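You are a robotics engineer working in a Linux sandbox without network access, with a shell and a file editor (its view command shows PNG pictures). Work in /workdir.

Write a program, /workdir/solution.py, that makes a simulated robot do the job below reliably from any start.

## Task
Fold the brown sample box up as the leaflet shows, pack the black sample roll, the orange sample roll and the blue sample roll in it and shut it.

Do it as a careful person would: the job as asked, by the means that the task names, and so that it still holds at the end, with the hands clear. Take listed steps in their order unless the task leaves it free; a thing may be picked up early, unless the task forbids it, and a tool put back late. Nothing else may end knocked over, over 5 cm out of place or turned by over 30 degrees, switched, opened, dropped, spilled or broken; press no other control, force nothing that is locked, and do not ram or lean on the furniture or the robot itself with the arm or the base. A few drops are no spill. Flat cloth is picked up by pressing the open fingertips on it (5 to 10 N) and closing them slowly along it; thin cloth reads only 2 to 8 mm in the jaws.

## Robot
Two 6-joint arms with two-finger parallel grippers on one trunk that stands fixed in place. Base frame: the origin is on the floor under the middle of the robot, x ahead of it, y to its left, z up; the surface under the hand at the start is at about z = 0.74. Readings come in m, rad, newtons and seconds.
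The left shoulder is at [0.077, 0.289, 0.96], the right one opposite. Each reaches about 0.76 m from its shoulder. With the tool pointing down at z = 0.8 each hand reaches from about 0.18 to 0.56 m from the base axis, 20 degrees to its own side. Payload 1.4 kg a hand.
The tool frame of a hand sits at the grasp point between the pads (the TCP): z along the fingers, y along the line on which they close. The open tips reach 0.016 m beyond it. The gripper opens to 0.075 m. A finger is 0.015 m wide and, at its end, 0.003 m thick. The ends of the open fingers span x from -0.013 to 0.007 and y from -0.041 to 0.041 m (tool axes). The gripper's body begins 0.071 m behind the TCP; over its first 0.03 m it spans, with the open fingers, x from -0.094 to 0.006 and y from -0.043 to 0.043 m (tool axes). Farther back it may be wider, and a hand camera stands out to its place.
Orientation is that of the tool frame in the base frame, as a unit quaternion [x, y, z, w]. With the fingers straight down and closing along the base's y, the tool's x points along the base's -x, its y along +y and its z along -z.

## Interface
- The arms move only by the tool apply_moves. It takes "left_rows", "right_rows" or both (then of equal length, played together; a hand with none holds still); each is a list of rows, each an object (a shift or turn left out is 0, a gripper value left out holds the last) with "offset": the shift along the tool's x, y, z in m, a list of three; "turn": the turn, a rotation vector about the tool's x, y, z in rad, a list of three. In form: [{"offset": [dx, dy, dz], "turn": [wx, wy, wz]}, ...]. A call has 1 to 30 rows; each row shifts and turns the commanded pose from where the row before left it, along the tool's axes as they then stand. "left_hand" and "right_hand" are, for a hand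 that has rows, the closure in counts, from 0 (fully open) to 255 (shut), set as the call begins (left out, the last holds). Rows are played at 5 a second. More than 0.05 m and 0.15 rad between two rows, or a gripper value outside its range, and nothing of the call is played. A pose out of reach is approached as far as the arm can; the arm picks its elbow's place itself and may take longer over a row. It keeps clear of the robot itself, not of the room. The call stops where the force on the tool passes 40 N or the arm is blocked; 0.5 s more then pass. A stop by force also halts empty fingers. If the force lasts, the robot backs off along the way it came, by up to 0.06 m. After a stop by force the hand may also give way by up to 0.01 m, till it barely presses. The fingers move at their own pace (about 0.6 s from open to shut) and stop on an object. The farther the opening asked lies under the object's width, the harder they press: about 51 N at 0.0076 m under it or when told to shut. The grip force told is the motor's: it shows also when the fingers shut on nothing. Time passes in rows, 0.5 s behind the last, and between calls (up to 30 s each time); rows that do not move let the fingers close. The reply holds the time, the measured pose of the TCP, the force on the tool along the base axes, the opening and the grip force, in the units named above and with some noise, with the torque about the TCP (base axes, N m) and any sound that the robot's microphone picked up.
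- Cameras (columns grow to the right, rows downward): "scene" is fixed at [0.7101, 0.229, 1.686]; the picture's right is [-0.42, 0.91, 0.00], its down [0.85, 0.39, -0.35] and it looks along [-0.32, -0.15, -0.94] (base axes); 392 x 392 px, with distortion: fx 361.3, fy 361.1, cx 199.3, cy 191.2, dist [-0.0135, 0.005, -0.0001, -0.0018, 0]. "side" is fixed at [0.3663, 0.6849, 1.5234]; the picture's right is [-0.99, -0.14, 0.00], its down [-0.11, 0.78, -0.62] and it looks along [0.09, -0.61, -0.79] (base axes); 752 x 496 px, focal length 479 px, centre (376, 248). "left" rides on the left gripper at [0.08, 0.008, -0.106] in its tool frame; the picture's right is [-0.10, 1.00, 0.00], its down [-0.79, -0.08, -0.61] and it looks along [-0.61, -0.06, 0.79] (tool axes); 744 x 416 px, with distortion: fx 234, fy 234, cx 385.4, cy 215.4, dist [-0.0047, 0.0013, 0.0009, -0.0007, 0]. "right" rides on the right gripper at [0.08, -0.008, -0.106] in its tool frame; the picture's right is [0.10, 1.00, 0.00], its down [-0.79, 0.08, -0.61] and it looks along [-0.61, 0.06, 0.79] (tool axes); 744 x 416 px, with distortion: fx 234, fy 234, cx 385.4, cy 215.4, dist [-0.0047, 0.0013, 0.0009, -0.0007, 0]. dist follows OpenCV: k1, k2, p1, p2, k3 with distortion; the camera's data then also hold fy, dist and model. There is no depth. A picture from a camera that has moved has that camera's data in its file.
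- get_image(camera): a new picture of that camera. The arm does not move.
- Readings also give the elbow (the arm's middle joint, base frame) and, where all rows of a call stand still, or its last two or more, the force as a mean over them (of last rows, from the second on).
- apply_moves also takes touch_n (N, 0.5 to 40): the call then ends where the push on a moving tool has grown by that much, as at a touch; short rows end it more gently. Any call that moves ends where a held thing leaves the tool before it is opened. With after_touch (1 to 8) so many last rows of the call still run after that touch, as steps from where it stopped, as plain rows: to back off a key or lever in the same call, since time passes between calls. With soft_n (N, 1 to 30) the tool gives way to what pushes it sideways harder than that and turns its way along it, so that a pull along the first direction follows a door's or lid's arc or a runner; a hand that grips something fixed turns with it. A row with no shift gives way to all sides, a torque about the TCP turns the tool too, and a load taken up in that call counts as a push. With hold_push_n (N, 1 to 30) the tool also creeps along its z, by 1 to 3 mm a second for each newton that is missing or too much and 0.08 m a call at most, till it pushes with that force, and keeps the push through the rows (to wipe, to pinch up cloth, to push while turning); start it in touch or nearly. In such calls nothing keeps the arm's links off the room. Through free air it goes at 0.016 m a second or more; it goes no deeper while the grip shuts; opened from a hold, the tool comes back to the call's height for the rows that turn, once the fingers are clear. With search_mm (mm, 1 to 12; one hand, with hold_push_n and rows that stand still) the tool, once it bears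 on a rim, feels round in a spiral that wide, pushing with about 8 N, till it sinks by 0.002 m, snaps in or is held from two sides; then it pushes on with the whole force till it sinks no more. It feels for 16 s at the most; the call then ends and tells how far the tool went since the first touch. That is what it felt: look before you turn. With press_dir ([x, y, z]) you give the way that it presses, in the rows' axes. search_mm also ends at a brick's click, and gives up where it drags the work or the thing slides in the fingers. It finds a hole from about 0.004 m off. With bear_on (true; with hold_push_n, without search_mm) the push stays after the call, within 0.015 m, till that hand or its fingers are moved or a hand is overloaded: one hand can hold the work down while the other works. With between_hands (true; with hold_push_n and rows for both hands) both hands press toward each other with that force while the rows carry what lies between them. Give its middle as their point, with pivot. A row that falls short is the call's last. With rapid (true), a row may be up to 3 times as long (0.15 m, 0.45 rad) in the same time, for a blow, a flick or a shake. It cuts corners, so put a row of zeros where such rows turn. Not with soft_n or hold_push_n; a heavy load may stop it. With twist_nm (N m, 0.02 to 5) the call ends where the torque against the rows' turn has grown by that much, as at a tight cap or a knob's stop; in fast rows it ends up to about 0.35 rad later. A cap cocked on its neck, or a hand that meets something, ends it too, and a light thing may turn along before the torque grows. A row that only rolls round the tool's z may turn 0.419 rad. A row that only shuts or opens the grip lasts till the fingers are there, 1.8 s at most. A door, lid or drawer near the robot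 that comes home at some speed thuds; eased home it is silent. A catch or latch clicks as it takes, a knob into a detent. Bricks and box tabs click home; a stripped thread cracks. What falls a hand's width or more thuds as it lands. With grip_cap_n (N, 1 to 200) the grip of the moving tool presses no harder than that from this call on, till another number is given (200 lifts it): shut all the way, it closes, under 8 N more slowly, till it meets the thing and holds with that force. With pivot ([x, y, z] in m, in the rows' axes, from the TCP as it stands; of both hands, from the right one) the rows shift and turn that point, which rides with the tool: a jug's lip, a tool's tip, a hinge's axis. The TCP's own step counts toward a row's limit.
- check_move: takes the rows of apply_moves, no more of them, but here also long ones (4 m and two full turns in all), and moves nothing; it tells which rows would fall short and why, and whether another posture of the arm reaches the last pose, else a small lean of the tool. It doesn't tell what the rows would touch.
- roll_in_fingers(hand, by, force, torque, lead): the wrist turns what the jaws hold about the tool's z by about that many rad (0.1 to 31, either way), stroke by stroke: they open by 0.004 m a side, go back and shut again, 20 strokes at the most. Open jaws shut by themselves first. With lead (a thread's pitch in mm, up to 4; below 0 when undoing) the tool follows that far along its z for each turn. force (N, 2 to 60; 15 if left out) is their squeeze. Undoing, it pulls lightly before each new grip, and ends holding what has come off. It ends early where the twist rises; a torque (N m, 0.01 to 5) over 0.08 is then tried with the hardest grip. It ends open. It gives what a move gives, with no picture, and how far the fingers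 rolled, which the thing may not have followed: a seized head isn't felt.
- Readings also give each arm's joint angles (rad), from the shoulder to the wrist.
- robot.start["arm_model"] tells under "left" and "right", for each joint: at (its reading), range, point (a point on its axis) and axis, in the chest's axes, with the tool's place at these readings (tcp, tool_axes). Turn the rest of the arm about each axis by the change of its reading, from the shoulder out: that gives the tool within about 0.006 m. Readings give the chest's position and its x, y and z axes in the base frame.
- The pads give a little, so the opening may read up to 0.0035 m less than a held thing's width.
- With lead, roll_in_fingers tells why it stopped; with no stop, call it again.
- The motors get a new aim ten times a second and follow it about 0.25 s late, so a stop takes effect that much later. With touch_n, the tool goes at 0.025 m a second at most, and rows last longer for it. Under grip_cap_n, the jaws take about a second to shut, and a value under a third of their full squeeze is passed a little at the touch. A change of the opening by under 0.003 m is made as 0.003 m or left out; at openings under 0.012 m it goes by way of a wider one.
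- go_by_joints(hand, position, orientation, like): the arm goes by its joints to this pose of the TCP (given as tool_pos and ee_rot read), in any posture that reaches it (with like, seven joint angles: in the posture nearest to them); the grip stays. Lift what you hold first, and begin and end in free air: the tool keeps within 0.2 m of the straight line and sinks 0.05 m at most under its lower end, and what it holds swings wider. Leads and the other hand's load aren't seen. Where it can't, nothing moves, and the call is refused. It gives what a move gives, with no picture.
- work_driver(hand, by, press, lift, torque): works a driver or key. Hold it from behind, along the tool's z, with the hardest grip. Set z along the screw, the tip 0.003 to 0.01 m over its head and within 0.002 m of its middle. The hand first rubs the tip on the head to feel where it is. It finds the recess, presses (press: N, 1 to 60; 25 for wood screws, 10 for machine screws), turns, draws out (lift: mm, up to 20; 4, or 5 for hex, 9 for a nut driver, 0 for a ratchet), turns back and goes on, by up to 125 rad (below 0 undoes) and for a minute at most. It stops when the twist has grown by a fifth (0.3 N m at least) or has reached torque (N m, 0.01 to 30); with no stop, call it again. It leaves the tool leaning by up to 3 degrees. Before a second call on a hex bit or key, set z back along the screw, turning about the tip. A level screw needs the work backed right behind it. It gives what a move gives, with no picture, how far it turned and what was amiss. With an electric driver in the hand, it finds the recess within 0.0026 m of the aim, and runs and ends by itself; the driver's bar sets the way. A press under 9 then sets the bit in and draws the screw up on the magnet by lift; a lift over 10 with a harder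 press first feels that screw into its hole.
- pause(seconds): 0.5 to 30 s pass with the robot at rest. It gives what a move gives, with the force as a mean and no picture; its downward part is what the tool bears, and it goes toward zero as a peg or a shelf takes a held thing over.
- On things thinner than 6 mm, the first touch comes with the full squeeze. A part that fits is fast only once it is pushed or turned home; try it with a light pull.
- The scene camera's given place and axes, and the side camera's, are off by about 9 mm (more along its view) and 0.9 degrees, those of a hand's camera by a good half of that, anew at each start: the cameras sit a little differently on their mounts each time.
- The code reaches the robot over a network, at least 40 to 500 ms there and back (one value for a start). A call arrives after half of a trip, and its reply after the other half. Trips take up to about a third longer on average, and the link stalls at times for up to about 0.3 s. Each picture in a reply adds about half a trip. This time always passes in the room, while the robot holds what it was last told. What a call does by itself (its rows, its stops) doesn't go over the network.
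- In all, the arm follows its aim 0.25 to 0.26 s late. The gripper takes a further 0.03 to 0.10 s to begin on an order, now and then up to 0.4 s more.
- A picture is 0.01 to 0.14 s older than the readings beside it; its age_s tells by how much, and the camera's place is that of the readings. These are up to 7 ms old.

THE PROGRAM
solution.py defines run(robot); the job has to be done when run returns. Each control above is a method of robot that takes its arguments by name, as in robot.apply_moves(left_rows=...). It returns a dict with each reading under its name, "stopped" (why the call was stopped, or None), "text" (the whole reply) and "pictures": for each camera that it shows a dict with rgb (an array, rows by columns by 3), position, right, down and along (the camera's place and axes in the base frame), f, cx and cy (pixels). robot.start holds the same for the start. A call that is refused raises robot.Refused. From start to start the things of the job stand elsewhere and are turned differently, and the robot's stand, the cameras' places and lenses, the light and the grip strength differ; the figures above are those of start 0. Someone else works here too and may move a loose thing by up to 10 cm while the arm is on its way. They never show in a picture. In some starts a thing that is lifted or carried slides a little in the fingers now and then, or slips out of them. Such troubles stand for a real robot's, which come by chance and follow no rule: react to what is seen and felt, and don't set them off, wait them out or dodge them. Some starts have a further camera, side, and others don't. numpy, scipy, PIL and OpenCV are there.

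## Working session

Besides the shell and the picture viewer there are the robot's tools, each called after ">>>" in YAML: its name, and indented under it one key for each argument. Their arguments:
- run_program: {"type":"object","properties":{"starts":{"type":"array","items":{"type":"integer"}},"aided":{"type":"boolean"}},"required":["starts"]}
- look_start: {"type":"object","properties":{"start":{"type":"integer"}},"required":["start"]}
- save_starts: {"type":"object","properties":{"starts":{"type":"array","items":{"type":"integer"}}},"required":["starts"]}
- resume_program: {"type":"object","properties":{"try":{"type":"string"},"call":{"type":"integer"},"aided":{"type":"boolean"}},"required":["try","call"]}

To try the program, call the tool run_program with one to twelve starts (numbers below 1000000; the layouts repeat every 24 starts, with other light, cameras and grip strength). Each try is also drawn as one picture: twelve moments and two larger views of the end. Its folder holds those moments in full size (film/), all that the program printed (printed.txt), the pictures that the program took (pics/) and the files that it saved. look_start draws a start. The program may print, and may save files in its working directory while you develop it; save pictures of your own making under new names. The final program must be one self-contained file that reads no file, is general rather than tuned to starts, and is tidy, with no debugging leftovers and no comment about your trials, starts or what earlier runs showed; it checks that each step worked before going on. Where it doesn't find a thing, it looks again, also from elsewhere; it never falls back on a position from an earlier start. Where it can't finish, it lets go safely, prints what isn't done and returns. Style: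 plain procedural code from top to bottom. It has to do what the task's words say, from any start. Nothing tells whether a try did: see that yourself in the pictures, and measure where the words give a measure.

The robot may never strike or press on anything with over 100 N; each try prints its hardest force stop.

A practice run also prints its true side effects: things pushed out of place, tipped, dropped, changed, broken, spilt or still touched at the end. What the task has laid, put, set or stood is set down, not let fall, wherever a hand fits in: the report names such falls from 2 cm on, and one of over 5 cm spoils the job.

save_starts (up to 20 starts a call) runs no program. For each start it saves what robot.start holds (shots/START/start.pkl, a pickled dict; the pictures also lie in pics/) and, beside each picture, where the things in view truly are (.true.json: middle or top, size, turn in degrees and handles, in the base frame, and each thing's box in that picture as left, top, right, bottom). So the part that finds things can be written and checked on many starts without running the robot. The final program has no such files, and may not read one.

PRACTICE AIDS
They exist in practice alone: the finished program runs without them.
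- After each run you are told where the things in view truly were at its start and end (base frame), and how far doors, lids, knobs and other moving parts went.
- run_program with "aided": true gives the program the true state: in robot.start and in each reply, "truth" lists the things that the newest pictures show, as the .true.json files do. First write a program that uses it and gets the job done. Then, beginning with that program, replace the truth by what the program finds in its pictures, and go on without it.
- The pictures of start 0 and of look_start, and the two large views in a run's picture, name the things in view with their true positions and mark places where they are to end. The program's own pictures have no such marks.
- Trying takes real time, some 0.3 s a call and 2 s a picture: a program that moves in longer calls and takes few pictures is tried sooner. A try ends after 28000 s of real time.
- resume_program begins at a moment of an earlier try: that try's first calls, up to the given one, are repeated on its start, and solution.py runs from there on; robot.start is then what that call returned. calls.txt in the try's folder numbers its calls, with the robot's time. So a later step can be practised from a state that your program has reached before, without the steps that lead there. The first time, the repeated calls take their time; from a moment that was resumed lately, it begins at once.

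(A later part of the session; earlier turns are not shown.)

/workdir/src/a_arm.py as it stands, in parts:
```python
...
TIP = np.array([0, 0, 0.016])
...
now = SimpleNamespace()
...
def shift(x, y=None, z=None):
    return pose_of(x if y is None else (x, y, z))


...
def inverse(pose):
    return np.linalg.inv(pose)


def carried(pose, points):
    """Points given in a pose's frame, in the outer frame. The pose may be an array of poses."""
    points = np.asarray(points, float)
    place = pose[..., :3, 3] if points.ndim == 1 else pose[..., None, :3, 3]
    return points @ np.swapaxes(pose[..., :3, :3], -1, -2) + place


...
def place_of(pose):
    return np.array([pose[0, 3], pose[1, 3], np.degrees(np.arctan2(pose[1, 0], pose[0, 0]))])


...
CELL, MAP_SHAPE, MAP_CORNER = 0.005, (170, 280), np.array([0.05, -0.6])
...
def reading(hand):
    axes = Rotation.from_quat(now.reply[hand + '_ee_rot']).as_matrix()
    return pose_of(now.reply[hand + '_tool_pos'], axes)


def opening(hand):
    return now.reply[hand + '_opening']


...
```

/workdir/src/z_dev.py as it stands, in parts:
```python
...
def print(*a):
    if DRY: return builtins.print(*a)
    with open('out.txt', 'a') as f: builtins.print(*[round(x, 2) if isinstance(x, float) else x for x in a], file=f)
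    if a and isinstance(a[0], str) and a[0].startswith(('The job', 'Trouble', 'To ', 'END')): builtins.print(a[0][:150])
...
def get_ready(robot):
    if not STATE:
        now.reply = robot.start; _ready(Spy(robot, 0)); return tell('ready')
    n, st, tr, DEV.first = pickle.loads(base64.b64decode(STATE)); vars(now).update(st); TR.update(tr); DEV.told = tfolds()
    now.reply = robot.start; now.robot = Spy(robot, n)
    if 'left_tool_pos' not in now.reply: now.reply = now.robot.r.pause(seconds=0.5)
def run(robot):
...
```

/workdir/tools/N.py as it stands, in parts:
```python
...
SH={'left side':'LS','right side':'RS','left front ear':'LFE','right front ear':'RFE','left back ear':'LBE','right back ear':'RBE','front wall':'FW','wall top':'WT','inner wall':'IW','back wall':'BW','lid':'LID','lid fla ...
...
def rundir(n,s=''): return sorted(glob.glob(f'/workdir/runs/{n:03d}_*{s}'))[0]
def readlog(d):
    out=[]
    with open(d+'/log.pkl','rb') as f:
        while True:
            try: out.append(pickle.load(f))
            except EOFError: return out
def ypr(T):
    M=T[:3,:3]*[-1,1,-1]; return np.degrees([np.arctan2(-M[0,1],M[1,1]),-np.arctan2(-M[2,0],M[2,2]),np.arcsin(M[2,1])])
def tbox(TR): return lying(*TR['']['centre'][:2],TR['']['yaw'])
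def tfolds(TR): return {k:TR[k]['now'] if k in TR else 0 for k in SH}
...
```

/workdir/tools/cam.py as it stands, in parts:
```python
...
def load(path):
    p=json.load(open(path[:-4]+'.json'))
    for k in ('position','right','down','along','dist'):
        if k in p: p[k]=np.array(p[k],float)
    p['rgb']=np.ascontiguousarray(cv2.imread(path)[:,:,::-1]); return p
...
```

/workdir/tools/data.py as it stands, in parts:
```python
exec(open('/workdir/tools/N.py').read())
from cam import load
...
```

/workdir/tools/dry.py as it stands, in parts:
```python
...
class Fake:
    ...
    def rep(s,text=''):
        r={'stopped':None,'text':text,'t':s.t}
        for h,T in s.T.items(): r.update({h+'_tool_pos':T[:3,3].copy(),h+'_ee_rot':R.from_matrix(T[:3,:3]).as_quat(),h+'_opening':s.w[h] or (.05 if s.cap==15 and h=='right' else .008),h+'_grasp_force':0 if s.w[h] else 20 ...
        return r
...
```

```bash
cd /workdir && cat src/c_see.py
```

```text
# ------------------------------------------------------------------ pictures

MAT_TINT = np.array([-0.23, 0.16])
FINGER = np.array([(.006, 0, .016), (-.005, 0, .016), (.006, .0025, .016), (-.005, .0025, .016), (.007, .008, -.014),
                   (.008, .026, -.056), (.008, 0, -.056), (-.052, 0, -.032), (-.052, .012, -.032), (-.052, .026, -.056),
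                   (-.052, 0, -.056)])
GRIPPER_BODY = np.array([(x, y, z) for x in (-.094, .008) for y in (-.045, .045) for z in (-.067, -.16)])


def ramp(values, zero, one):
    return np.clip((values - zero) / (one - zero), 0, 1)


def view_of(camera, shot=None):
    """A picture with its camera. Tint and light are told against the green mat's, as the camera first showed it."""
    shot = shot or now.robot.get_image(camera=camera)['pictures'][camera]
    colour = np.log(cv2.GaussianBlur(shot['rgb'].astype(np.float32), (0, 0), 0.8) + 2)
    tint, light = -np.diff(colour, axis=2), colour.mean(2)
    if camera not in now.cast:
        green = (tint[..., 0] < -0.1) & (tint[..., 1] > 0)
        now.cast[camera] = np.float32(np.median(tint[green], 0) - MAT_TINT), np.median(light[green])
    tint, light = tint - now.cast[camera][0], light - now.cast[camera][1]
    red, yellow = tint[..., 0], tint[..., 1]
    card = ramp(red, 0.03, 0.11) * ramp(yellow, 0.13, 0.2) * ramp(red, 0.48, 0.38) * ramp(light, -2.2, -1.6)
    mat = ramp(red, -0.05, -0.12) * ramp(yellow, 0, 0.07) * ramp(light, -2.2, -1.6)
    grey = np.log(np.exp(light) + 0.15)
    grain = np.sqrt(cv2.cornerMinEigenVal(grey, 5).clip(0))
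    return SimpleNamespace(
        pose=pose_of(shot['position'], np.c_[shot['right'], shot['down'], shot['along']]),
        focus=np.array([shot['f'], shot.get('fy', shot['f'])]), middle=np.array([shot['cx'], shot['cy']]),
        bend=np.array(shot.get('dist', np.zeros(5))), tint=tint, light=light, grey=grey, card=card, mat=mat,
        other=np.maximum(mat, (1 - card) * ramp(light, -0.5, -0.2)), clear=np.ones_like(light),
        grain=cv2.GaussianBlur(grain, (0, 0), 1))


def project(view, points):
    local = (points - view.pose[:3, 3]) @ view.pose[:3, :3]
    flat = local[..., :2] / np.maximum(local[..., 2:], 1e-3)
    square = np.minimum((flat ** 2).sum(-1, keepdims=True), 4)
    skew = view.bend[[3, 2]]
    flat = flat * (1 + view.bend[0] * square + view.bend[1] * square ** 2 + 2 * flat @ skew[:, None]) + square * skew
    return flat * view.focus + view.middle


def sample(image, pixels):
    """The image's values at these pixels; 0 outside it."""
    rows = np.float32(np.clip(pixels, -9, 9999).reshape(-1, 2))
    rows = np.resize(rows, (len(rows) // 1000 + 1, 1000, 2))
    values = cv2.remap(image, rows, None, cv2.INTER_LINEAR).reshape(-1, *image.shape[2:])
    return values[:pixels.size // 2].reshape(pixels.shape[:-1] + image.shape[2:])


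def blot(view, image, points, grow=0):
    """Set the image to 0 where a convex body is, given by its corners."""
    points = points[(points - view.pose[:3, 3]) @ view.pose[:3, 2] > 0.01]
    if len(points):
        outline = cv2.convexHull(np.int32(np.clip(project(view, points), -9999, 9999)))
        cv2.fillConvexPoly(image, outline, 0)
        cv2.polylines(image, [outline], True, 0, 2 * grow + 1)


def gripper_parts(pose, width):
    return [carried(pose, part) for part in (GRIPPER_BODY, FINGER + Y * width / 2, (FINGER + Y * width / 2) * [1, -1, 1])]


def holds_roll(hand):
    return 0.042 < opening(hand) < 0.056 and now.reply[hand + '_grasp_force'] > 5


def hide_arms(view, camera):
    """Mark where the picture shows the robot itself."""
    ball = Rotation.create_group('O').apply([0.95, 0.45, 0.2])
    for hand in SIGN:
        for part in gripper_parts(reading(hand) @ shift(now.tips[hand]), opening(hand)):
            blot(view, view.clear, part, 3 if hand == camera else 8)
        if holds_roll(hand):
            blot(view, view.clear, carried(reading(hand), now.tips[hand] + 0.7 * TIP) + 0.033 * ball)
        if hand != camera:
            wrist, knuckle, _, elbow = posture(hand, reading(hand))[2][-4:]
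            for link in ((wrist, knuckle), (knuckle, elbow), (elbow, arm_base(hand))):
                blot(view, view.clear, np.vstack([end + 0.055 * ball for end in link]))
    return view


def find_tips(hand, view):
    """How far the fingers lie, along the tool's axes, from where the camera's given place puts them."""
    marks = [((.006, .00255 + .181 * up, .016 - up), (0, .181, -1), Y) for up in np.arange(.002, .026, .0015)]
    marks += [((x, 0, .0159), X, -Y) for x in np.arange(-.0035, .0045, .001)]
    marks += [((-.0045 - up, 0, .016 - up), X + Z, -Y) for up in np.arange(.002, .014, .0015)]
    marks += [((.006, y, .016), Y, X + Z) for y in (.001, .0013, .0016)]
    points, along, out = np.array(marks).transpose(1, 0, 2)
    points, along, out = [np.vstack([each, each * [1, -1, 1]]) for each in (points + Y * opening(hand) / 2, along, out)]
    tool = reading(hand)
    across = normals(view, *[carried(tool, points + 0.001 * way) for way in (0, along, out)])
    bright = np.exp(view.light) * (1 + np.linalg.norm(view.tint, axis=2))
    shifts = grid(*[np.arange(-0.015, 0.0151, 0.0012)] * 3)[:, None]
    pixels = project(view, carried(tool, points[::2] + shifts))
    contrast = np.log((sample(bright, pixels + 2 * across[::2]) + 0.05) / (sample(bright, pixels - 2 * across[::2]) + 0.05))
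    tips = shifts[np.clip(contrast, -0.5, 0.5).mean(1).argmax(), 0]
    for reach in (4, 2.5, 2):
        pixels, steps = project(view, carried(tool, points + tips)), np.arange(-reach - 1, reach + 1.01, 0.25)
        line = sample(bright, pixels[:, None] + steps[:, None] * across[:, None])
        rise = line[:, 8:] - line[:, :-8]
        rise = np.maximum(rise - 0.6 * np.maximum(rise.max(1, keepdims=True), 0), 0) + 1e-9
        slopes = np.array([((project(view, carried(tool, points + tips + 1e-4 * way)) - pixels) * across).sum(1) / 1e-4
                           for way in np.eye(3)]).T
        tips = tips + robust_step(slopes, rise @ steps[4:-4] / rise.sum(1), 1, [0.4] * 4, np.ones(3), np.zeros(3))[0]
    return tips


def normals(view, points, along, out):
    """Unit vectors in the picture that cross edges, which run from points to along, toward out."""
    pixels = project(view, points)
    across = (project(view, along) - pixels)[:, ::-1] * [1, -1]
    across *= np.sign(((project(view, out) - pixels) * across).sum(1, keepdims=True))
    return across / (np.linalg.norm(across, axis=1, keepdims=True) + 1e-9)


def robust_step(slopes, gaps, weights, scales, doubts, so_far):
    """Least squares that gives up on gaps much wider than the scales. The step, and the doubts that remain."""
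    step = 0 * so_far
    for scale in scales:
        heeded = weights / (1 + ((gaps - slopes @ step) / scale) ** 2)
        spread = np.linalg.inv(slopes.T * heeded @ slopes + np.diag(doubts ** -2.0))
        step = spread @ (slopes.T @ (heeded * gaps) - so_far / doubts ** 2)
    return step, np.sqrt(np.diag(spread))


# ------------------------------------------------------------------ seeing the box

OUTLINE, FLUTES, STEP = range(3)


def edges_in(view, poses):
    """The edges that the camera should see of panels at these poses: outlines, fluted cuts, and steps from card to card."""
    into = inverse(poses)
    eyes = carried(into, view.pose[:3, 3])
    to_eye = eyes[RIM_PANEL] - RIM
    cut_shown = (to_eye * RIM_OUT).sum(1) > 0
    face = Z * (np.sign(to_eye[:, 2]) * np.where(cut_shown, -CARD / 2, CARD / 2))[:, None]
    middle, edge, along, beside = [on_panels(poses, RIM_PANEL, RIM + way) for way in
                                   (0, face, face + 0.005 * RIM_ALONG, 1.8 * face + 0.0012 * RIM_OUT)]
    rays = carried(into, beside) - eyes[:, None]
    part = (CARD / 2 - eyes[:, None, 2]) / (rays[..., 2] + 1e-12)
    met = (part > 0) & (panel_at(eyes[:, None] + part[..., None] * rays) == np.arange(len(NAMES))[:, None])
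    behind = (np.where(met, part, np.inf).min(0) - 1) * np.linalg.norm(to_eye, axis=1)
    across, pixels = normals(view, edge, along, beside), project(view, edge)
    lengths = np.linalg.norm(project(view, along) - pixels, axis=1)
    shown = (behind > 0.003) & (sample(view.clear, pixels) > 0.9) & (lengths > 0.4)
    fluted = FLUTED & cut_shown & (((pixels - project(view, middle)) * across).sum(1) > 0.9) & (lengths > 3)
    kinds, chosen = np.nonzero([shown & np.isinf(behind), shown & fluted, shown & ~fluted & (behind > 0.008) & (behind < 1)])
    points = np.where(kinds[:, None] == FLUTES, middle[chosen], edge[chosen])
    pixels, across, lengths = project(view, points), across[chosen], lengths[chosen]
    between = pixels[:, None] - pixels
    aside, ahead = (between * across).sum(-1), np.abs((between * across[:, ::-1] * [1, -1]).sum(-1))
    crowd = (ramp(np.abs(aside), 4, 2) * ramp(ahead / lengths, 1, 0) * (kinds[:, None] == kinds)).sum(1)
    return SimpleNamespace(points=points, pixels=pixels, across=across, numbers=RIM_PANEL[chosen], kinds=kinds,
                           weights=np.minimum(lengths / 4, 1) / crowd * np.where(kinds == STEP, 0.6, 1))


def evidence(view, edges, steps):
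    """At these steps across each edge: how much the picture bears it out, how sharply, and how much it says no."""
    def at(image, offset):
        return sample(image, edges.pixels[:, None] + (steps + offset)[:, None] * edges.across[:, None])

    inside, outside, grain = at(view.card, -2), at(view.card, 2), at(view.grain, 0)
    flutes = ramp(grain - np.minimum(at(view.grain, 8), at(view.grain, -8)), 0.004, 0.012) * np.maximum(inside, outside)
    change = np.abs(at(view.grey, 1) - at(view.grey, -1))
    step = ramp(change, 0.03, 0.1) * inside * outside
    like = np.choose(edges.kinds[:, None], [inside * at(view.other, 2), flutes, step]) * at(view.clear, 2)
    sharp = np.choose(edges.kinds[:, None], [np.linalg.norm(at(view.tint, 0.8) - at(view.tint, -0.8), axis=-1), grain, change])
    known = np.maximum(at(view.card, 0), at(view.other, 0))
    unlike = np.choose(edges.kinds[:, None], [np.maximum(outside, at(view.other, -2)), known - flutes, 0.5 * (known - step)])
    return like, sharp, unlike.clip(0)


def fit_box(view, box, folds, doubts, reaches):
    """Draw the box's pose and folds to the edges in the picture, looking for them ever more closely."""
    spread = np.r_[[0.01] * 3, [0.05] * 3, np.radians([doubts[panel] for panel in NAMES[1:]])]
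    folds, so_far, left = dict(folds), np.zeros(len(spread)), spread
    for reach in reaches:
        poses = box @ frames(folds)
        edges = edges_in(view, poses)
        steps = np.arange(-reach, reach + 0.1, 1 if reach > 6 else 0.5)
        like, sharp, _ = evidence(view, edges, steps)
        worth = np.where(like > 0.4, sharp * (1 - 0.4 * np.abs(steps) / reach), 0)
        found = (worth.max(1) > 0) & ((edges.kinds != STEP) | (reach < 5))
        if found.sum() < 12:
            break
        points, across = edges.points[found], edges.across[found]
        pull = np.stack([((project(view, points + 1e-5 * way) - edges.pixels[found]) * across).sum(1) / 1e-5
                         for way in np.eye(3)], 1)
        creases, axes = on_panels(poses, slice(None), CREASES), np.einsum('kij,kj->ki', poses[:, :3, :3], AXES)
        turns = np.einsum('nki,ni->nk', np.cross(axes, points[:, None] - creases), pull) * CARRIES[edges.numbers[found]]
        slopes = np.c_[pull, np.cross(points - box[:3, 3], pull), turns[:, 1:]]
        weights = edges.weights[found] / (0.5 * reach + 0.5) ** 2
        step, left = robust_step(slopes, steps[worth[found].argmax(1)], weights, reach / np.array([1, 2, 4, 4]), spread, so_far)
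        so_far += step
        box = pose_of(box[:3, 3] + step[:3], Rotation.from_rotvec(step[3:6]).as_matrix() @ box[:3, :3])
        folds.update({panel: folds[panel] + np.degrees(turn) for panel, turn in zip(NAMES[1:], step[6:])})
    return box, folds, dict(zip(NAMES[1:], np.degrees(left[6:])))


def agreement(view, poses):
    """How many points of panels at these poses the picture bears out, and how many it speaks against."""
    edges = edges_in(view, poses)
    like, _, unlike = evidence(view, edges, np.array([-0.7, 0.7]))
    faces = project(view, on_panels(poses, panel_at(FACE), FACE))
    return edges.weights @ like.max(1), 0.7 * edges.weights @ unlike.min(1) + sample(view.mat, faces) @ sample(view.clear, faces)


def search_fold(view, box, folds, panel, doubt):
    """The angle of one crease that the picture bears out best, anywhere in its range."""
    angles = np.r_[folds[panel], np.arange(-35 if 'ear' in panel else -4, 125 if 'ear' in panel else 104, 2)]
    worth = [np.subtract(*agreement(view, box @ frames({**folds, panel: angle}))) for angle in angles]
    return angles[np.argmax(worth - np.minimum(((angles - folds[panel]) / doubt) ** 2 / 2, 6))]


def see_box(view, box, folds, doubts):
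    """The box's pose and folds in a picture, the doubts that remain, and how well they agree with it (0 to 1)."""
    box, folds, _ = fit_box(view, box, folds, {panel: min(doubts[panel], 6) for panel in doubts}, (40, 25, 14, 8, 5))
    folds.update({panel: search_fold(view, box, folds, panel, doubts[panel]) for panel in doubts if doubts[panel] > 7})
    box, folds, doubts = fit_box(view, box, folds, doubts, (6, 4, 2.5, 2))
    fitting, against = agreement(view, box @ frames(folds))
    return box, folds, doubts, fitting / (fitting + against + 10)


def likely_places(view, places):
    """The few of these places at which the box would cover most card in the picture, and little else."""
    poses, numbers = frames(now.folds), panel_at(FACE[::5])
    points, facing = on_panels(poses, numbers, FACE[::5]), poses[numbers, :3, 2]
    cover = (view.card - view.other) * view.clear
    worth = []
    for boxes in np.array_split(lying_at(places), len(places) // 2000 + 1):
        rays = points - carried(inverse(boxes), view.pose[:3, 3])[:, None]
        areas = np.abs((rays * facing).sum(-1)) / np.linalg.norm(rays, axis=-1) ** 3
        worth.extend((sample(cover, project(view, carried(boxes, points))) * areas).sum(1))
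    worth, best = np.array(worth), []
    for _ in range(3):
        best.append(places[worth.argmax()])
        worth[distance(places, best[-1]) < 0.06] = -np.inf
    return best


def find_box(view, places):
    """The box wherever it lies among these places, as see_box tells it."""
    firm = {panel: min(doubt, 6) for panel, doubt in now.doubts.items()}
    box = max([see_box(view, lying_at(place), now.folds, firm) for place in likely_places(view, places)],
              key=lambda sight: sight[-1])[0]
    return see_box(view, box, now.folds, now.doubts)


# ------------------------------------------------------------------ seeing the rolls

ROLLS = ('black', 'orange', 'blue')
ROLL_RADIUS, ROLL_HEIGHT = 0.026, 0.025
CIRCLE = np.array([heading(angle) for angle in range(0, 360, 15)])


def colour_of(view, roll):
    red, yellow = view.tint[..., 0], view.tint[..., 1]
    black = ramp(view.light, -0.3, -0.5) * ramp(np.hypot(red, yellow), 0.2, 0.12)
    return {'black': black, 'orange': ramp(red, 0.32, 0.42), 'blue': ramp(yellow, -0.15, -0.27) * ramp(red, 0, -0.08)}[roll] * view.clear


def find_roll(view, roll, spots):
    """Which of these spots the roll stands on, and how much it looks like that (0 to 1)."""
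    def around(image, radius):
        return sample(image, project(view, spots[:, None] + radius * CIRCLE[::2] + ROLL_HEIGHT * Z))

    colour = colour_of(view, roll)
    alone = np.sort(around(view.clear - colour, 0.036), 1)[:, -7:].mean(1)
    core = around(ramp(view.tint[..., 0], 0.03, 0.1), 0.008).mean(1)
    worth = around(colour, 0.019).mean(1) * alone * (0.3 + 0.7 * core)
    return spots[worth.argmax()], worth.max()


def fit_roll(view, roll, spot):
    """The roll's foot, in height too, from its outline in a close picture."""
    colour = colour_of(view, roll)
    for reach, gap in ((0.016, 4), (0.005, 1.5)):
        rims = np.vstack([ROLL_RADIUS * CIRCLE, ROLL_RADIUS * CIRCLE + ROLL_HEIGHT * Z])
        rims = rims[cv2.convexHull(np.float32(project(view, spot + rims)), returnPoints=False)[:, 0]]
        across = normals(view, spot + rims, spot + rims + 0.01 * np.cross(Z, rims), spot + 1.1 * (rims - 0.0125 * Z) + 0.0125 * Z)
        spots = spot + grid(*[np.linspace(-reach, reach, 13)] * 3)
        pixels = project(view, spots[:, None] + rims)
        worth = sum(sample(colour, pixels - each * across) - sample(colour, pixels + each * across) for each in (gap, gap / 3))
        spot = spots[worth.sum(1).argmax()]
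    return spot
```

```bash
cd /workdir && cat > tools/lg.py <<'EOF'
exec(open('/workdir/tools/N.py').read())
now.inside=now.apart=np.ones(MAP_SHAPE)
h=sys.argv[4] if len(sys.argv)>4 else 'left'; W=sys.argv[5].split(',') if len(sys.argv)>5 else SH.values()
d=rundir(int(sys.argv[1].split(":")[0]),"start"+sys.argv[1].split(":")[1] if ":" in sys.argv[1] else "")
L={}
try:
    with open(d+'/looks.pkl','rb') as f:
        while True:
            x=pickle.load(f); L[x[0]]=x
except (EOFError,FileNotFoundError): pass
i=lambda v:str(np.round(v).astype(int).tolist()).replace(' ','')
S=None; tips=np.zeros(3)
for n,name,r,c,TR in readlog(d):
    if n in L and L[n][1]==h: S=L[n][9]; tips=pickle.loads(L[n][3])['tips'][h]
    if int(sys.argv[2])<=n<=int(sys.argv[3]):
        if n in L and L[n][1]==h: E=inverse(tbox(TR))@S; print(n,'look: seen-true',i(E[:3,3]*1000),i(np.degrees(Rotation.from_matrix(E[:3,:3]).as_rotvec())),'tips',i(tips*1000),'q%.2f'%max(L[n][10]))
        if 'left_tool_pos' not in r: continue
        now.reply=r; B=tbox(TR); P=S if S is not None else B; T=inverse(P)@reading(h)@shift(tips); C=inverse(P)@c[h]@shift(tips); D=inverse(B)@reading(h)
        print(n,'s',i(carried(T,TIP)*1000),i(ypr(T)),'r',i(carried(D,TIP)*1000),'c',i(carried(C,TIP)*1000),'w%.0f'%(opening(h)*1000),'F',i(B[:3,:3].T@r[h+'_contact_force']),'B',i(place_of(B)*[1000,1000,1]),' '.join(f'{SH[k]}{v:.0f}' for k,v in tfolds(TR).items() if abs(v)>2 and SH[k] in W),(r['stopped'] or '')[:12])
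EOF
python3 tools/lg.py 66:7 268 273 right FW && python3 tools/lg.py 66:22 352 357 right FW && python3 tools/lg.py 66:22 389 394 right FW;  python3 tools/lg.py 66:0 286 336 right FW,WT,IW,LFE,RFE
```

```text
268 s [-182,-393,205] [-10,-3,-1] r [-177,-392,193] c [-183,-396,206] w74 F [1,0,1] B [400,36,8] FW29 
269 s [-182,-393,205] [-10,-3,-1] r [-177,-392,193] c [-183,-396,206] w50 F [1,1,0] B [400,36,8] FW29 
270 s [-50,-213,77] [-4,22,27] r [-45,-206,76] c [-52,-211,74] w50 F [0,0,2] B [400,36,8] FW29 
271 look: seen-true [3,-1,-6] [-2,-3,1] tips [1,-4,0] q0.92
272 s [-37,-204,20] [-1,24,28] r [-30,-202,19] c [-36,-205,11] w50 F [0,0,1] B [400,35,8] FW29 stopped in r
273 s [-37,-204,20] [-1,24,28] r [-30,-202,19] c [-37,-204,20] w50 F [0,0,1] B [400,35,8] FW29 
352 s [-181,-387,227] [-10,-5,-4] r [-168,-385,194] c [-183,-387,227] w74 F [1,0,1] B [401,23,7] FW29 
353 s [-181,-387,228] [-10,-5,-4] r [-168,-386,195] c [-183,-387,227] w50 F [1,0,1] B [401,23,7] FW29 
354 s [-34,-223,90] [-4,20,25] r [-22,-209,78] c [-37,-221,88] w50 F [0,-1,2] B [401,23,7] FW29 
355 look: seen-true [9,4,-3] [-1,-8,3] tips [-2,-2,5] q0.91
356 s [-32,-207,25] [-2,23,29] r [-21,-203,27] c [-36,-205,11] w50 F [0,0,0] B [401,22,7] FW29 stopped in r
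357 s [-32,-207,25] [-2,23,29] r [-21,-203,27] c [-32,-207,25] w50 F [0,-1,2] B [401,22,7] FW29 
389 s [-165,-384,207] [-10,-8,0] r [-186,-461,194] c [-167,-387,208] w70 F [0,1,0] B [401,106,8] FW28 
390 s [-166,-385,207] [-10,-8,0] r [-186,-462,193] c [-167,-387,208] w50 F [0,1,0] B [401,106,8] FW28 
391 s [-8,-136,73] [-4,24,29] r [-22,-213,76] c [-10,-135,72] w50 F [0,1,2] B [401,106,8] FW28 
392 look: seen-true [8,9,8] [0,-8,3] tips [-2,-2,5] q0.91
393 s [-33,-210,23] [-1,30,28] r [-22,-201,32] c [-36,-205,11] w50 F [0,0,0] B [401,104,8] FW28 stopped in r
394 s [-33,-210,23] [-1,30,28] r [-22,-201,32] c [-33,-210,23] w50 F [-1,1,0] B [401,104,8] FW28 
286 s [-188,-401,206] [-10,-2,-2] r [-193,-394,192] c [-187,-400,208] w75 F [1,0,0] B [401,40,10] LFE85 RFE85 FW29 
287 s [-188,-401,206] [-10,-2,-2] r [-193,-394,192] c [-187,-400,208] w50 F [1,0,0] B [401,40,10] LFE85 RFE85 FW29 
288 s [-33,-222,72] [0,23,26] r [-31,-212,69] c [-35,-222,71] w50 F [0,-1,3] B [401,40,10] LFE85 RFE85 FW29 
289 look: seen-true [6,3,6] [0,-3,0] tips [-1,0,-3] q0.92
290 s [-35,-206,19] [0,25,28] r [-30,-201,19] c [-36,-205,11] w50 F [-6,-6,14] B [401,40,10] LFE85 RFE85 FW29 
291 s [-35,-206,18] [-1,25,28] r [-30,-201,19] c [-36,-204,7] w50 F [-4,-4,12] B [401,40,10] LFE85 RFE85 FW29 
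292 s [-35,-206,18] [-1,25,29] r [-30,-201,19] c [-36,-204,7] w50 F [-2,-3,11] B [401,40,10] LFE85 RFE85 FW29 
293 s [-33,-203,18] [-4,24,25] r [-28,-198,18] c [-36,-180,11] w50 F [-5,-8,17] B [401,40,10] LFE85 RFE85 FW29 
294 s [-34,-176,30] [-1,25,27] r [-30,-171,31] c [-33,-168,35] w50 F [3,0,-3] B [401,40,10] LFE85 RFE85 FW35 
295 s [-33,-152,51] [0,25,28] r [-29,-147,52] c [-33,-145,55] w50 F [-1,-2,0] B [401,40,10] LFE85 RFE85 FW52 WT5 IW4 
296 s [-32,-126,63] [0,26,26] r [-29,-121,64] c [-36,-115,67] w50 F [1,-3,-2] B [401,40,10] LFE87 RFE87 FW71 WT6 IW5 
297 s [-32,-101,68] [0,26,21] r [-29,-97,69] c [-39,-89,67] w50 F [-1,-3,-2] B [401,40,10] LFE90 RFE90 FW91 WT8 IW6 
298 s [-33,-89,66] [0,26,15] r [-30,-85,66] c [-45,-79,56] w50 F [-5,-6,7] B [401,40,10] LFE90 RFE90 FW91 WT27 IW12 
299 s [-34,-80,58] [0,25,9] r [-30,-77,58] c [-49,-81,43] w50 F [-2,-3,4] B [401,40,10] LFE90 RFE90 FW91 WT55 IW12 
300 s [-44,-76,21] [0,23,6] r [-39,-72,21] c [-79,-100,-3] w50 F [0,1,6] B [401,40,10] LFE90 RFE90 FW91 WT98 IW41 
301 s [-44,-70,19] [0,23,5] r [-39,-66,19] c [-46,-88,7] w19 F [-5,-2,6] B [401,40,10] LFE89 RFE89 FW88 WT94 IW63 
302 s [-43,-71,19] [0,23,5] r [-38,-67,19] c [-46,-88,7] w20 F [-3,0,6] B [401,40,10] LFE89 RFE89 FW88 WT94 IW65 
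303 s [-43,-70,21] [1,36,3] r [-38,-67,22] c [-36,-83,15] w21 F [-5,-1,10] B [401,40,10] LFE89 RFE89 FW89 WT92 IW67 
304 s [-38,-70,23] [1,37,3] r [-37,-67,24] c [-36,-83,15] w20 F [-3,0,3] B [405,42,11] LFE89 RFE89 FW88 WT91 IW69 
305 s [-37,-70,23] [1,37,3] r [-37,-68,24] c [-36,-83,15] w20 F [-2,0,3] B [405,42,11] LFE89 RFE89 FW88 WT91 IW69 
307 s [-37,-70,23] [1,37,3] r [-37,-68,24] c [-36,-83,15] w20 F [-2,-1,3] B [405,42,11] LFE89 RFE89 FW88 WT91 IW69 
308 s [-37,-70,23] [1,37,3] r [-38,-67,24] c [-36,-83,15] w20 F [-2,0,4] B [406,42,11] LFE89 RFE89 FW88 WT91 IW69 
309 s [-37,-71,23] [1,37,3] r [-37,-68,23] c [-36,-83,15] w20 F [-2,-1,4] B [406,42,11] LFE89 RFE89 FW88 WT90 IW70 
310 s [-37,-71,23] [1,37,3] r [-37,-68,23] c [-36,-83,15] w20 F [-3,0,4] B [406,42,11] LFE89 RFE89 FW88 WT90 IW70 
311 s [-36,-71,23] [1,37,3] r [-37,-68,23] c [-36,-83,15] w20 F [-2,0,4] B [406,42,11] LFE89 RFE89 FW88 WT90 IW70 
312 s [-36,-71,23] [1,37,3] r [-37,-68,23] c [-36,-83,15] w20 F [-2,-1,3] B [406,42,11] LFE89 RFE89 FW88 WT90 IW70 
313 s [-36,-71,23] [1,37,3] r [-37,-68,23] c [-36,-83,15] w20 F [-1,0,3] B [406,42,11] LFE89 RFE89 FW88 WT90 IW70 
314 s [-36,-71,22] [1,38,3] r [-37,-68,23] c [-36,-83,15] w20 F [-2,1,2] B [406,42,11] LFE89 RFE89 FW88 WT90 IW70 
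315 s [-36,-71,22] [1,38,3] r [-37,-68,22] c [-36,-83,15] w20 F [-2,1,3] B [406,42,11] LFE89 RFE89 FW88 WT90 IW70 
316 s [-36,-71,22] [1,38,3] r [-37,-68,22] c [-36,-83,15] w20 F [-2,1,3] B [406,42,11] LFE89 RFE89 FW88 WT90 IW70 
317 s [-36,-71,22] [1,38,3] r [-37,-68,22] c [-36,-83,15] w20 F [-3,0,3] B [406,42,11] LFE89 RFE89 FW88 WT90 IW70 
318 s [-36,-71,22] [1,38,3] r [-37,-68,22] c [-36,-83,15] w20 F [-2,1,3] B [407,42,11] LFE89 RFE89 FW88 WT90 IW70 
319 s [-35,-71,22] [1,38,3] r [-37,-68,22] c [-36,-83,15] w20 F [-1,0,4] B [407,42,11] LFE89 RFE89 FW88 WT90 IW71 
320 s [-35,-71,22] [1,38,3] r [-37,-68,22] c [-36,-83,15] w20 F [-2,0,4] B [407,42,11] LFE89 RFE89 FW88 WT90 IW71 
321 s [-35,-71,22] [1,38,3] r [-37,-68,22] c [-36,-83,15] w20 F [-1,0,3] B [407,42,11] LFE89 RFE89 FW88 WT90 IW71 
322 s [-35,-71,22] [1,38,3] r [-37,-68,22] c [-36,-83,15] w20 F [-1,0,2] B [407,42,11] LFE89 RFE89 FW88 WT90 IW71 
323 s [-35,-71,22] [1,38,3] r [-37,-68,22] c [-36,-83,15] w20 F [-2,0,3] B [407,42,11] LFE89 RFE89 FW88 WT90 IW71 
324 s [-35,-72,22] [1,38,3] r [-37,-69,22] c [-36,-83,15] w20 F [-2,0,4] B [407,42,11] LFE89 RFE89 FW88 WT90 IW71 
325 s [-35,-72,22] [1,38,3] r [-37,-69,22] c [-36,-83,15] w20 F [-2,1,4] B [407,42,11] LFE89 RFE89 FW88 WT90 IW71 
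326 s [-35,-72,22] [1,38,3] r [-37,-69,22] c [-36,-83,15] w20 F [-2,0,3] B [407,42,11] LFE89 RFE89 FW88 WT90 IW71 
327 s [-35,-72,22] [1,38,3] r [-37,-69,22] c [-36,-83,15] w20 F [-1,1,3] B [407,42,11] LFE89 RFE89 FW88 WT90 IW71 
328 s [-35,-72,22] [1,38,3] r [-38,-68,23] c [-36,-83,15] w20 F [-1,2,4] B [407,42,12] LFE89 RFE89 FW88 WT90 IW71 
329 s [-35,-72,22] [1,38,3] r [-37,-68,23] c [-36,-83,15] w20 F [-1,-1,3] B [408,42,11] LFE89 RFE89 FW88 WT89 IW71 
330 s [-35,-72,22] [1,38,3] r [-38,-68,23] c [-36,-83,15] w20 F [-1,1,3] B [408,42,12] LFE89 RFE89 FW88 WT89 IW71 
331 s [-35,-72,22] [1,38,3] r [-38,-68,23] c [-36,-83,15] w20 F [-2,1,4] B [408,42,12] LFE89 RFE89 FW88 WT89 IW71 
332 s [-34,-72,22] [1,38,3] r [-38,-68,23] c [-36,-83,15] w20 F [-1,1,3] B [408,42,12] LFE89 RFE89 FW88 WT89 IW71 
333 s [-34,-72,22] [1,38,3] r [-38,-68,23] c [-36,-83,15] w20 F [-1,0,3] B [408,42,12] LFE89 RFE89 FW88 WT89 IW71 
334 s [-34,-72,22] [1,38,3] r [-38,-67,23] c [-36,-83,15] w20 F [-1,0,3] B [408,41,12] LFE89 RFE89 FW88 WT89 IW71 
335 s [-31,-74,23] [0,39,3] r [-36,-64,24] c [-36,-83,15] w30 F [-3,0,4] B [411,36,12] LFE89 RFE89 FW87 WT86 IW62 
336 s [-37,-86,70] [0,37,0] r [-37,-59,71] c [-36,-83,75] w30 F [0,0,-3] B [407,18,11] LFE89 RFE89 FW86 WT83 IW61 
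```

```bash
cd /workdir && F=FW,WT,IW,LFE,RFE; echo 13; python3 tools/lg.py 66:13 286 296 right $F | cut -c1-150; echo 14; python3 tools/lg.py 66:14 312 323 right $F| cut -c1-150; echo 7; python3 tools/lg.py 66:7 324 336 right $F| cut -c1-150; echo 22; python3 tools/lg.py 66:22 422 437 right $F| cut -c1-150; echo 3;  python3 tools/lg.py 66:3 303 311 right $F| cut -c1-150
```

```text
13
286 s [-35,-124,62] [0,25,25] r [-34,-125,49] c [-36,-114,67] w50 F [1,-2,-2] B [383,58,8] LFE88 RFE88 FW77 WT6 IW5 
287 s [-36,-105,67] [0,25,20] r [-35,-105,53] c [-38,-88,68] w49 F [-2,-5,2] B [383,58,8] LFE90 RFE90 FW91 WT13 IW10 
288 s [-36,-93,61] [0,25,14] r [-36,-93,46] c [-44,-79,56] w49 F [0,-5,4] B [383,58,8] LFE94 RFE94 FW91 WT49 IW12 
289 s [-36,-90,55] [-1,25,7] r [-36,-90,40] c [-48,-82,43] w50 F [-2,-5,5] B [383,58,8] LFE94 RFE94 FW91 WT75 IW12 
290 s [-48,-85,18] [-1,22,3] r [-49,-85,3] c [-77,-104,-4] w50 F [0,0,4] B [383,58,8] LFE92 RFE92 FW90 WT97 IW45 
291 s [-47,-89,20] [0,22,-1] r [-48,-86,4] c [-46,-89,6] w8 F [-3,-3,9] B [383,56,8] LFE90 RFE90 FW90 WT78 IW103 
292 s [-47,-89,20] [0,22,-1] r [-48,-87,4] c [-46,-89,6] w9 F [-2,-2,8] B [383,56,8] LFE90 RFE90 FW90 WT78 IW102 
293 s [-43,-88,21] [0,36,-1] r [-45,-86,5] c [-36,-83,15] w9 F [-4,-2,14] B [383,56,8] LFE90 RFE90 FW90 WT77 IW103 
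294 s [-37,-84,22] [0,37,0] r [-45,-87,6] c [-36,-83,15] w9 F [-1,-1,3] B [388,62,8] LFE90 RFE90 FW90 WT77 IW104 
295 s [-37,-83,22] [0,38,0] r [-46,-87,5] c [-36,-83,15] w9 F [-1,0,2] B [389,63,8] LFE90 RFE90 FW90 WT77 IW104 
14
312 s [-31,-125,63] [1,26,26] r [-29,-122,57] c [-36,-114,67] w50 F [1,-3,-2] B [402,46,8] LFE87 RFE88 FW76 WT7 IW5 
313 s [-32,-105,66] [0,26,20] r [-31,-102,60] c [-39,-89,67] w50 F [-2,-6,0] B [402,46,8] LFE90 RFE90 FW91 WT12 IW9 
314 s [-32,-94,63] [0,26,14] r [-31,-92,56] c [-45,-79,56] w50 F [0,-6,6] B [402,46,8] LFE94 RFE93 FW91 WT36 IW12 
315 s [-32,-88,56] [0,26,8] r [-32,-86,49] c [-49,-81,43] w50 F [-2,-5,4] B [402,46,8] LFE95 RFE93 FW91 WT61 IW12 
316 s [-44,-82,17] [0,23,5] r [-43,-80,10] c [-79,-101,-3] w50 F [2,2,4] B [402,46,8] LFE94 RFE92 FW91 WT98 IW43 
317 s [-44,-85,14] [0,23,0] r [-43,-83,7] c [-46,-88,6] w9 F [-4,-2,7] B [402,46,8] LFE90 RFE90 FW90 WT72 IW108 
318 s [-44,-85,14] [0,23,0] r [-43,-84,7] c [-46,-88,6] w9 F [-4,-2,5] B [402,46,8] LFE90 RFE90 FW90 WT72 IW108 
319 s [-41,-84,15] [0,36,0] r [-40,-82,7] c [-36,-83,15] w9 F [-1,0,4] B [402,46,8] LFE90 RFE90 FW90 WT75 IW106 
320 s [-39,-83,16] [0,37,0] r [-42,-82,8] c [-36,-83,15] w9 F [0,0,1] B [404,47,9] LFE90 RFE90 FW90 WT74 IW106 
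321 s [-39,-83,16] [0,37,0] r [-42,-81,8] c [-36,-83,15] w9 F [0,0,2] B [404,47,9] LFE90 RFE90 FW90 WT74 IW106 
323 s [-39,-83,16] [0,37,0] r [-41,-81,8] c [-36,-83,15] w9 F [0,1,1] B [404,47,9] LFE90 RFE90 FW90 WT74 IW106 
7
324 s [-33,-123,62] [1,19,25] r [-32,-120,57] c [-36,-115,67] w50 F [-3,-3,1] B [400,38,8] LFE87 RFE88 FW72 WT7 IW5 
325 s [-33,-101,67] [0,19,21] r [-33,-97,62] c [-37,-89,68] w50 F [-3,-5,1] B [400,38,8] LFE90 RFE90 FW91 WT9 IW6 
326 s [-33,-89,65] [0,19,15] r [-33,-85,59] c [-42,-78,57] w50 F [-4,-6,7] B [400,38,8] LFE92 RFE92 FW91 WT34 IW11 
327 s [-34,-81,57] [0,18,9] r [-34,-78,50] c [-46,-80,45] w50 F [-4,-6,6] B [400,38,8] LFE93 RFE92 FW91 WT66 IW11 
328 s [-46,-76,15] [0,16,5] r [-43,-74,8] c [-70,-98,2] w51 F [-1,0,4] B [400,38,8] LFE92 RFE91 FW91 WT98 IW53 
329 s [-42,-75,17] [0,17,2] r [-39,-73,10] c [-44,-88,8] w9 F [-1,1,5] B [400,38,8] LFE90 RFE90 FW90 WT70 IW110 
330 s [-42,-75,17] [0,17,2] r [-40,-73,10] c [-44,-88,8] w9 F [-3,1,5] B [400,38,8] LFE90 RFE90 FW90 WT70 IW110 
331 s [-40,-74,23] [0,37,2] r [-38,-72,16] c [-36,-83,15] w9 F [-7,-1,10] B [400,38,8] LFE90 RFE90 FW90 WT71 IW109 
332 s [-37,-74,24] [0,38,2] r [-38,-73,17] c [-36,-83,15] w9 F [-2,0,5] B [402,41,9] LFE90 RFE90 FW90 WT71 IW109 
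333 s [-36,-73,24] [0,38,2] r [-38,-73,17] c [-36,-83,15] w9 F [-3,0,6] B [402,41,9] LFE90 RFE90 FW90 WT71 IW109 
335 s [-36,-73,24] [0,38,2] r [-38,-73,17] c [-36,-83,15] w9 F [-2,0,5] B [402,41,9] LFE90 RFE90 FW90 WT71 IW109 
336 s [-36,-73,24] [0,38,2] r [-38,-73,17] c [-36,-83,15] w9 F [-2,0,6] B [403,41,9] LFE90 RFE90 FW90 WT71 IW109 
22
422 s [-32,-125,61] [0,18,25] r [-31,-116,63] c [-35,-113,68] w49 F [-3,-3,0] B [403,109,8] LFE86 RFE86 FW68 WT6 IW5 
423 s [-31,-98,67] [0,19,21] r [-32,-89,69] c [-37,-87,69] w49 F [-1,-3,2] B [403,109,8] LFE90 RFE90 FW91 WT7 IW5 
424 s [-31,-89,66] [0,18,14] r [-32,-80,67] c [-42,-77,57] w49 F [-4,-6,5] B [403,109,8] LFE91 RFE93 FW91 WT22 IW11 
425 s [-32,-81,58] [0,18,9] r [-33,-70,60] c [-46,-81,44] w50 F [-3,-4,6] B [403,109,8] LFE91 RFE93 FW91 WT52 IW11 
426 s [-39,-71,26] [0,17,6] r [-35,-61,27] c [-71,-103,-3] w50 F [0,0,8] B [403,109,8] LFE92 RFE94 FW91 WT98 IW34 
427 s [-38,-68,21] [0,16,5] r [-34,-57,22] c [-44,-89,6] w19 F [-4,-4,5] B [403,109,8] LFE90 RFE90 FW89 WT92 IW66 
428 s [-38,-68,21] [0,16,4] r [-34,-57,22] c [-44,-89,6] w19 F [-3,-2,6] B [403,109,8] LFE89 RFE89 FW89 WT92 IW66 
429 s [-37,-68,30] [1,37,2] r [-36,-57,29] c [-36,-83,15] w20 F [-5,1,11] B [403,109,8] LFE90 RFE90 FW90 WT88 IW71 
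430 s [-33,-67,30] [1,38,3] r [-37,-58,30] c [-36,-83,15] w19 F [-2,0,6] B [407,112,9] LFE89 RFE89 FW89 WT86 IW74 
431 s [-28,-66,30] [0,39,3] r [-37,-59,30] c [-36,-83,15] w18 F [-2,-1,5] B [412,115,9] LFE89 RFE89 FW89 WT85 IW77 
433 s [-28,-66,30] [0,39,3] r [-37,-59,30] c [-36,-83,15] w18 F [-2,1,5] B [412,115,9] LFE89 RFE89 FW89 WT85 IW77 
434 s [-28,-66,30] [0,39,3] r [-37,-59,30] c [-36,-83,15] w18 F [-1,-1,6] B [412,115,9] LFE89 RFE89 FW89 WT85 IW77 
435 s [-27,-66,30] [0,40,3] r [-37,-59,30] c [-36,-83,15] w18 F [-3,-1,6] B [412,115,9] LFE89 RFE89 FW89 WT85 IW77 
436 s [-27,-66,30] [0,40,3] r [-37,-59,30] c [-36,-83,15] w18 F [-3,0,5] B [412,115,9] LFE89 RFE89 FW89 WT85 IW77 
437 s [-27,-66,30] [0,40,3] r [-37,-59,30] c [-36,-83,15] w18 F [-3,-2,5] B [412,115,9] LFE89 RFE89 FW89 WT85 IW77 
3
303 s [-41,-175,27] [-1,24,27] r [-35,-175,18] c [-32,-167,36] w50 F [0,-1,-1] B [393,40,8] LFE85 RFE88 FW32 
304 s [-37,-151,50] [0,25,28] r [-32,-150,40] c [-33,-144,56] w50 F [-4,0,-1] B [393,40,8] LFE85 RFE88 FW52 WT5 IW4 
305 s [-35,-124,62] [0,25,25] r [-31,-122,50] c [-36,-114,67] w50 F [-2,-4,-1] B [393,40,8] LFE87 RFE88 FW73 WT6 IW5 
306 s [-36,-104,67] [0,25,20] r [-31,-102,54] c [-38,-88,68] w50 F [-4,-7,3] B [393,40,8] LFE90 RFE90 FW91 WT10 IW6 
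307 s [-36,-92,64] [0,25,14] r [-31,-89,50] c [-44,-78,56] w50 F [-3,-5,5] B [393,40,8] LFE99 RFE99 FW91 WT47 IW11 
308 s [-37,-89,58] [0,25,7] r [-32,-85,44] c [-48,-81,43] w50 F [-4,-7,9] B [393,40,8] LFE99 RFE99 FW91 WT78 IW10 
309 s [-42,-72,25] [1,23,5] r [-41,-76,10] c [-79,-103,-4] w50 F [0,1,0] B [394,47,9] LFE86 RFE89 FW53 WT49 IW22 stopped in r
310 s [-42,-73,25] [1,23,5] r [-41,-76,10] c [-42,-72,25] w50 F [0,0,0] B [394,47,9] LFE86 RFE89 FW53 WT48 IW22 
311 s [-42,-73,25] [1,23,5] r [-40,-77,10] c [-42,-73,25] w50 F [0,0,1] B [393,47,9] LFE86 RFE89 FW52 WT48 IW22 
```

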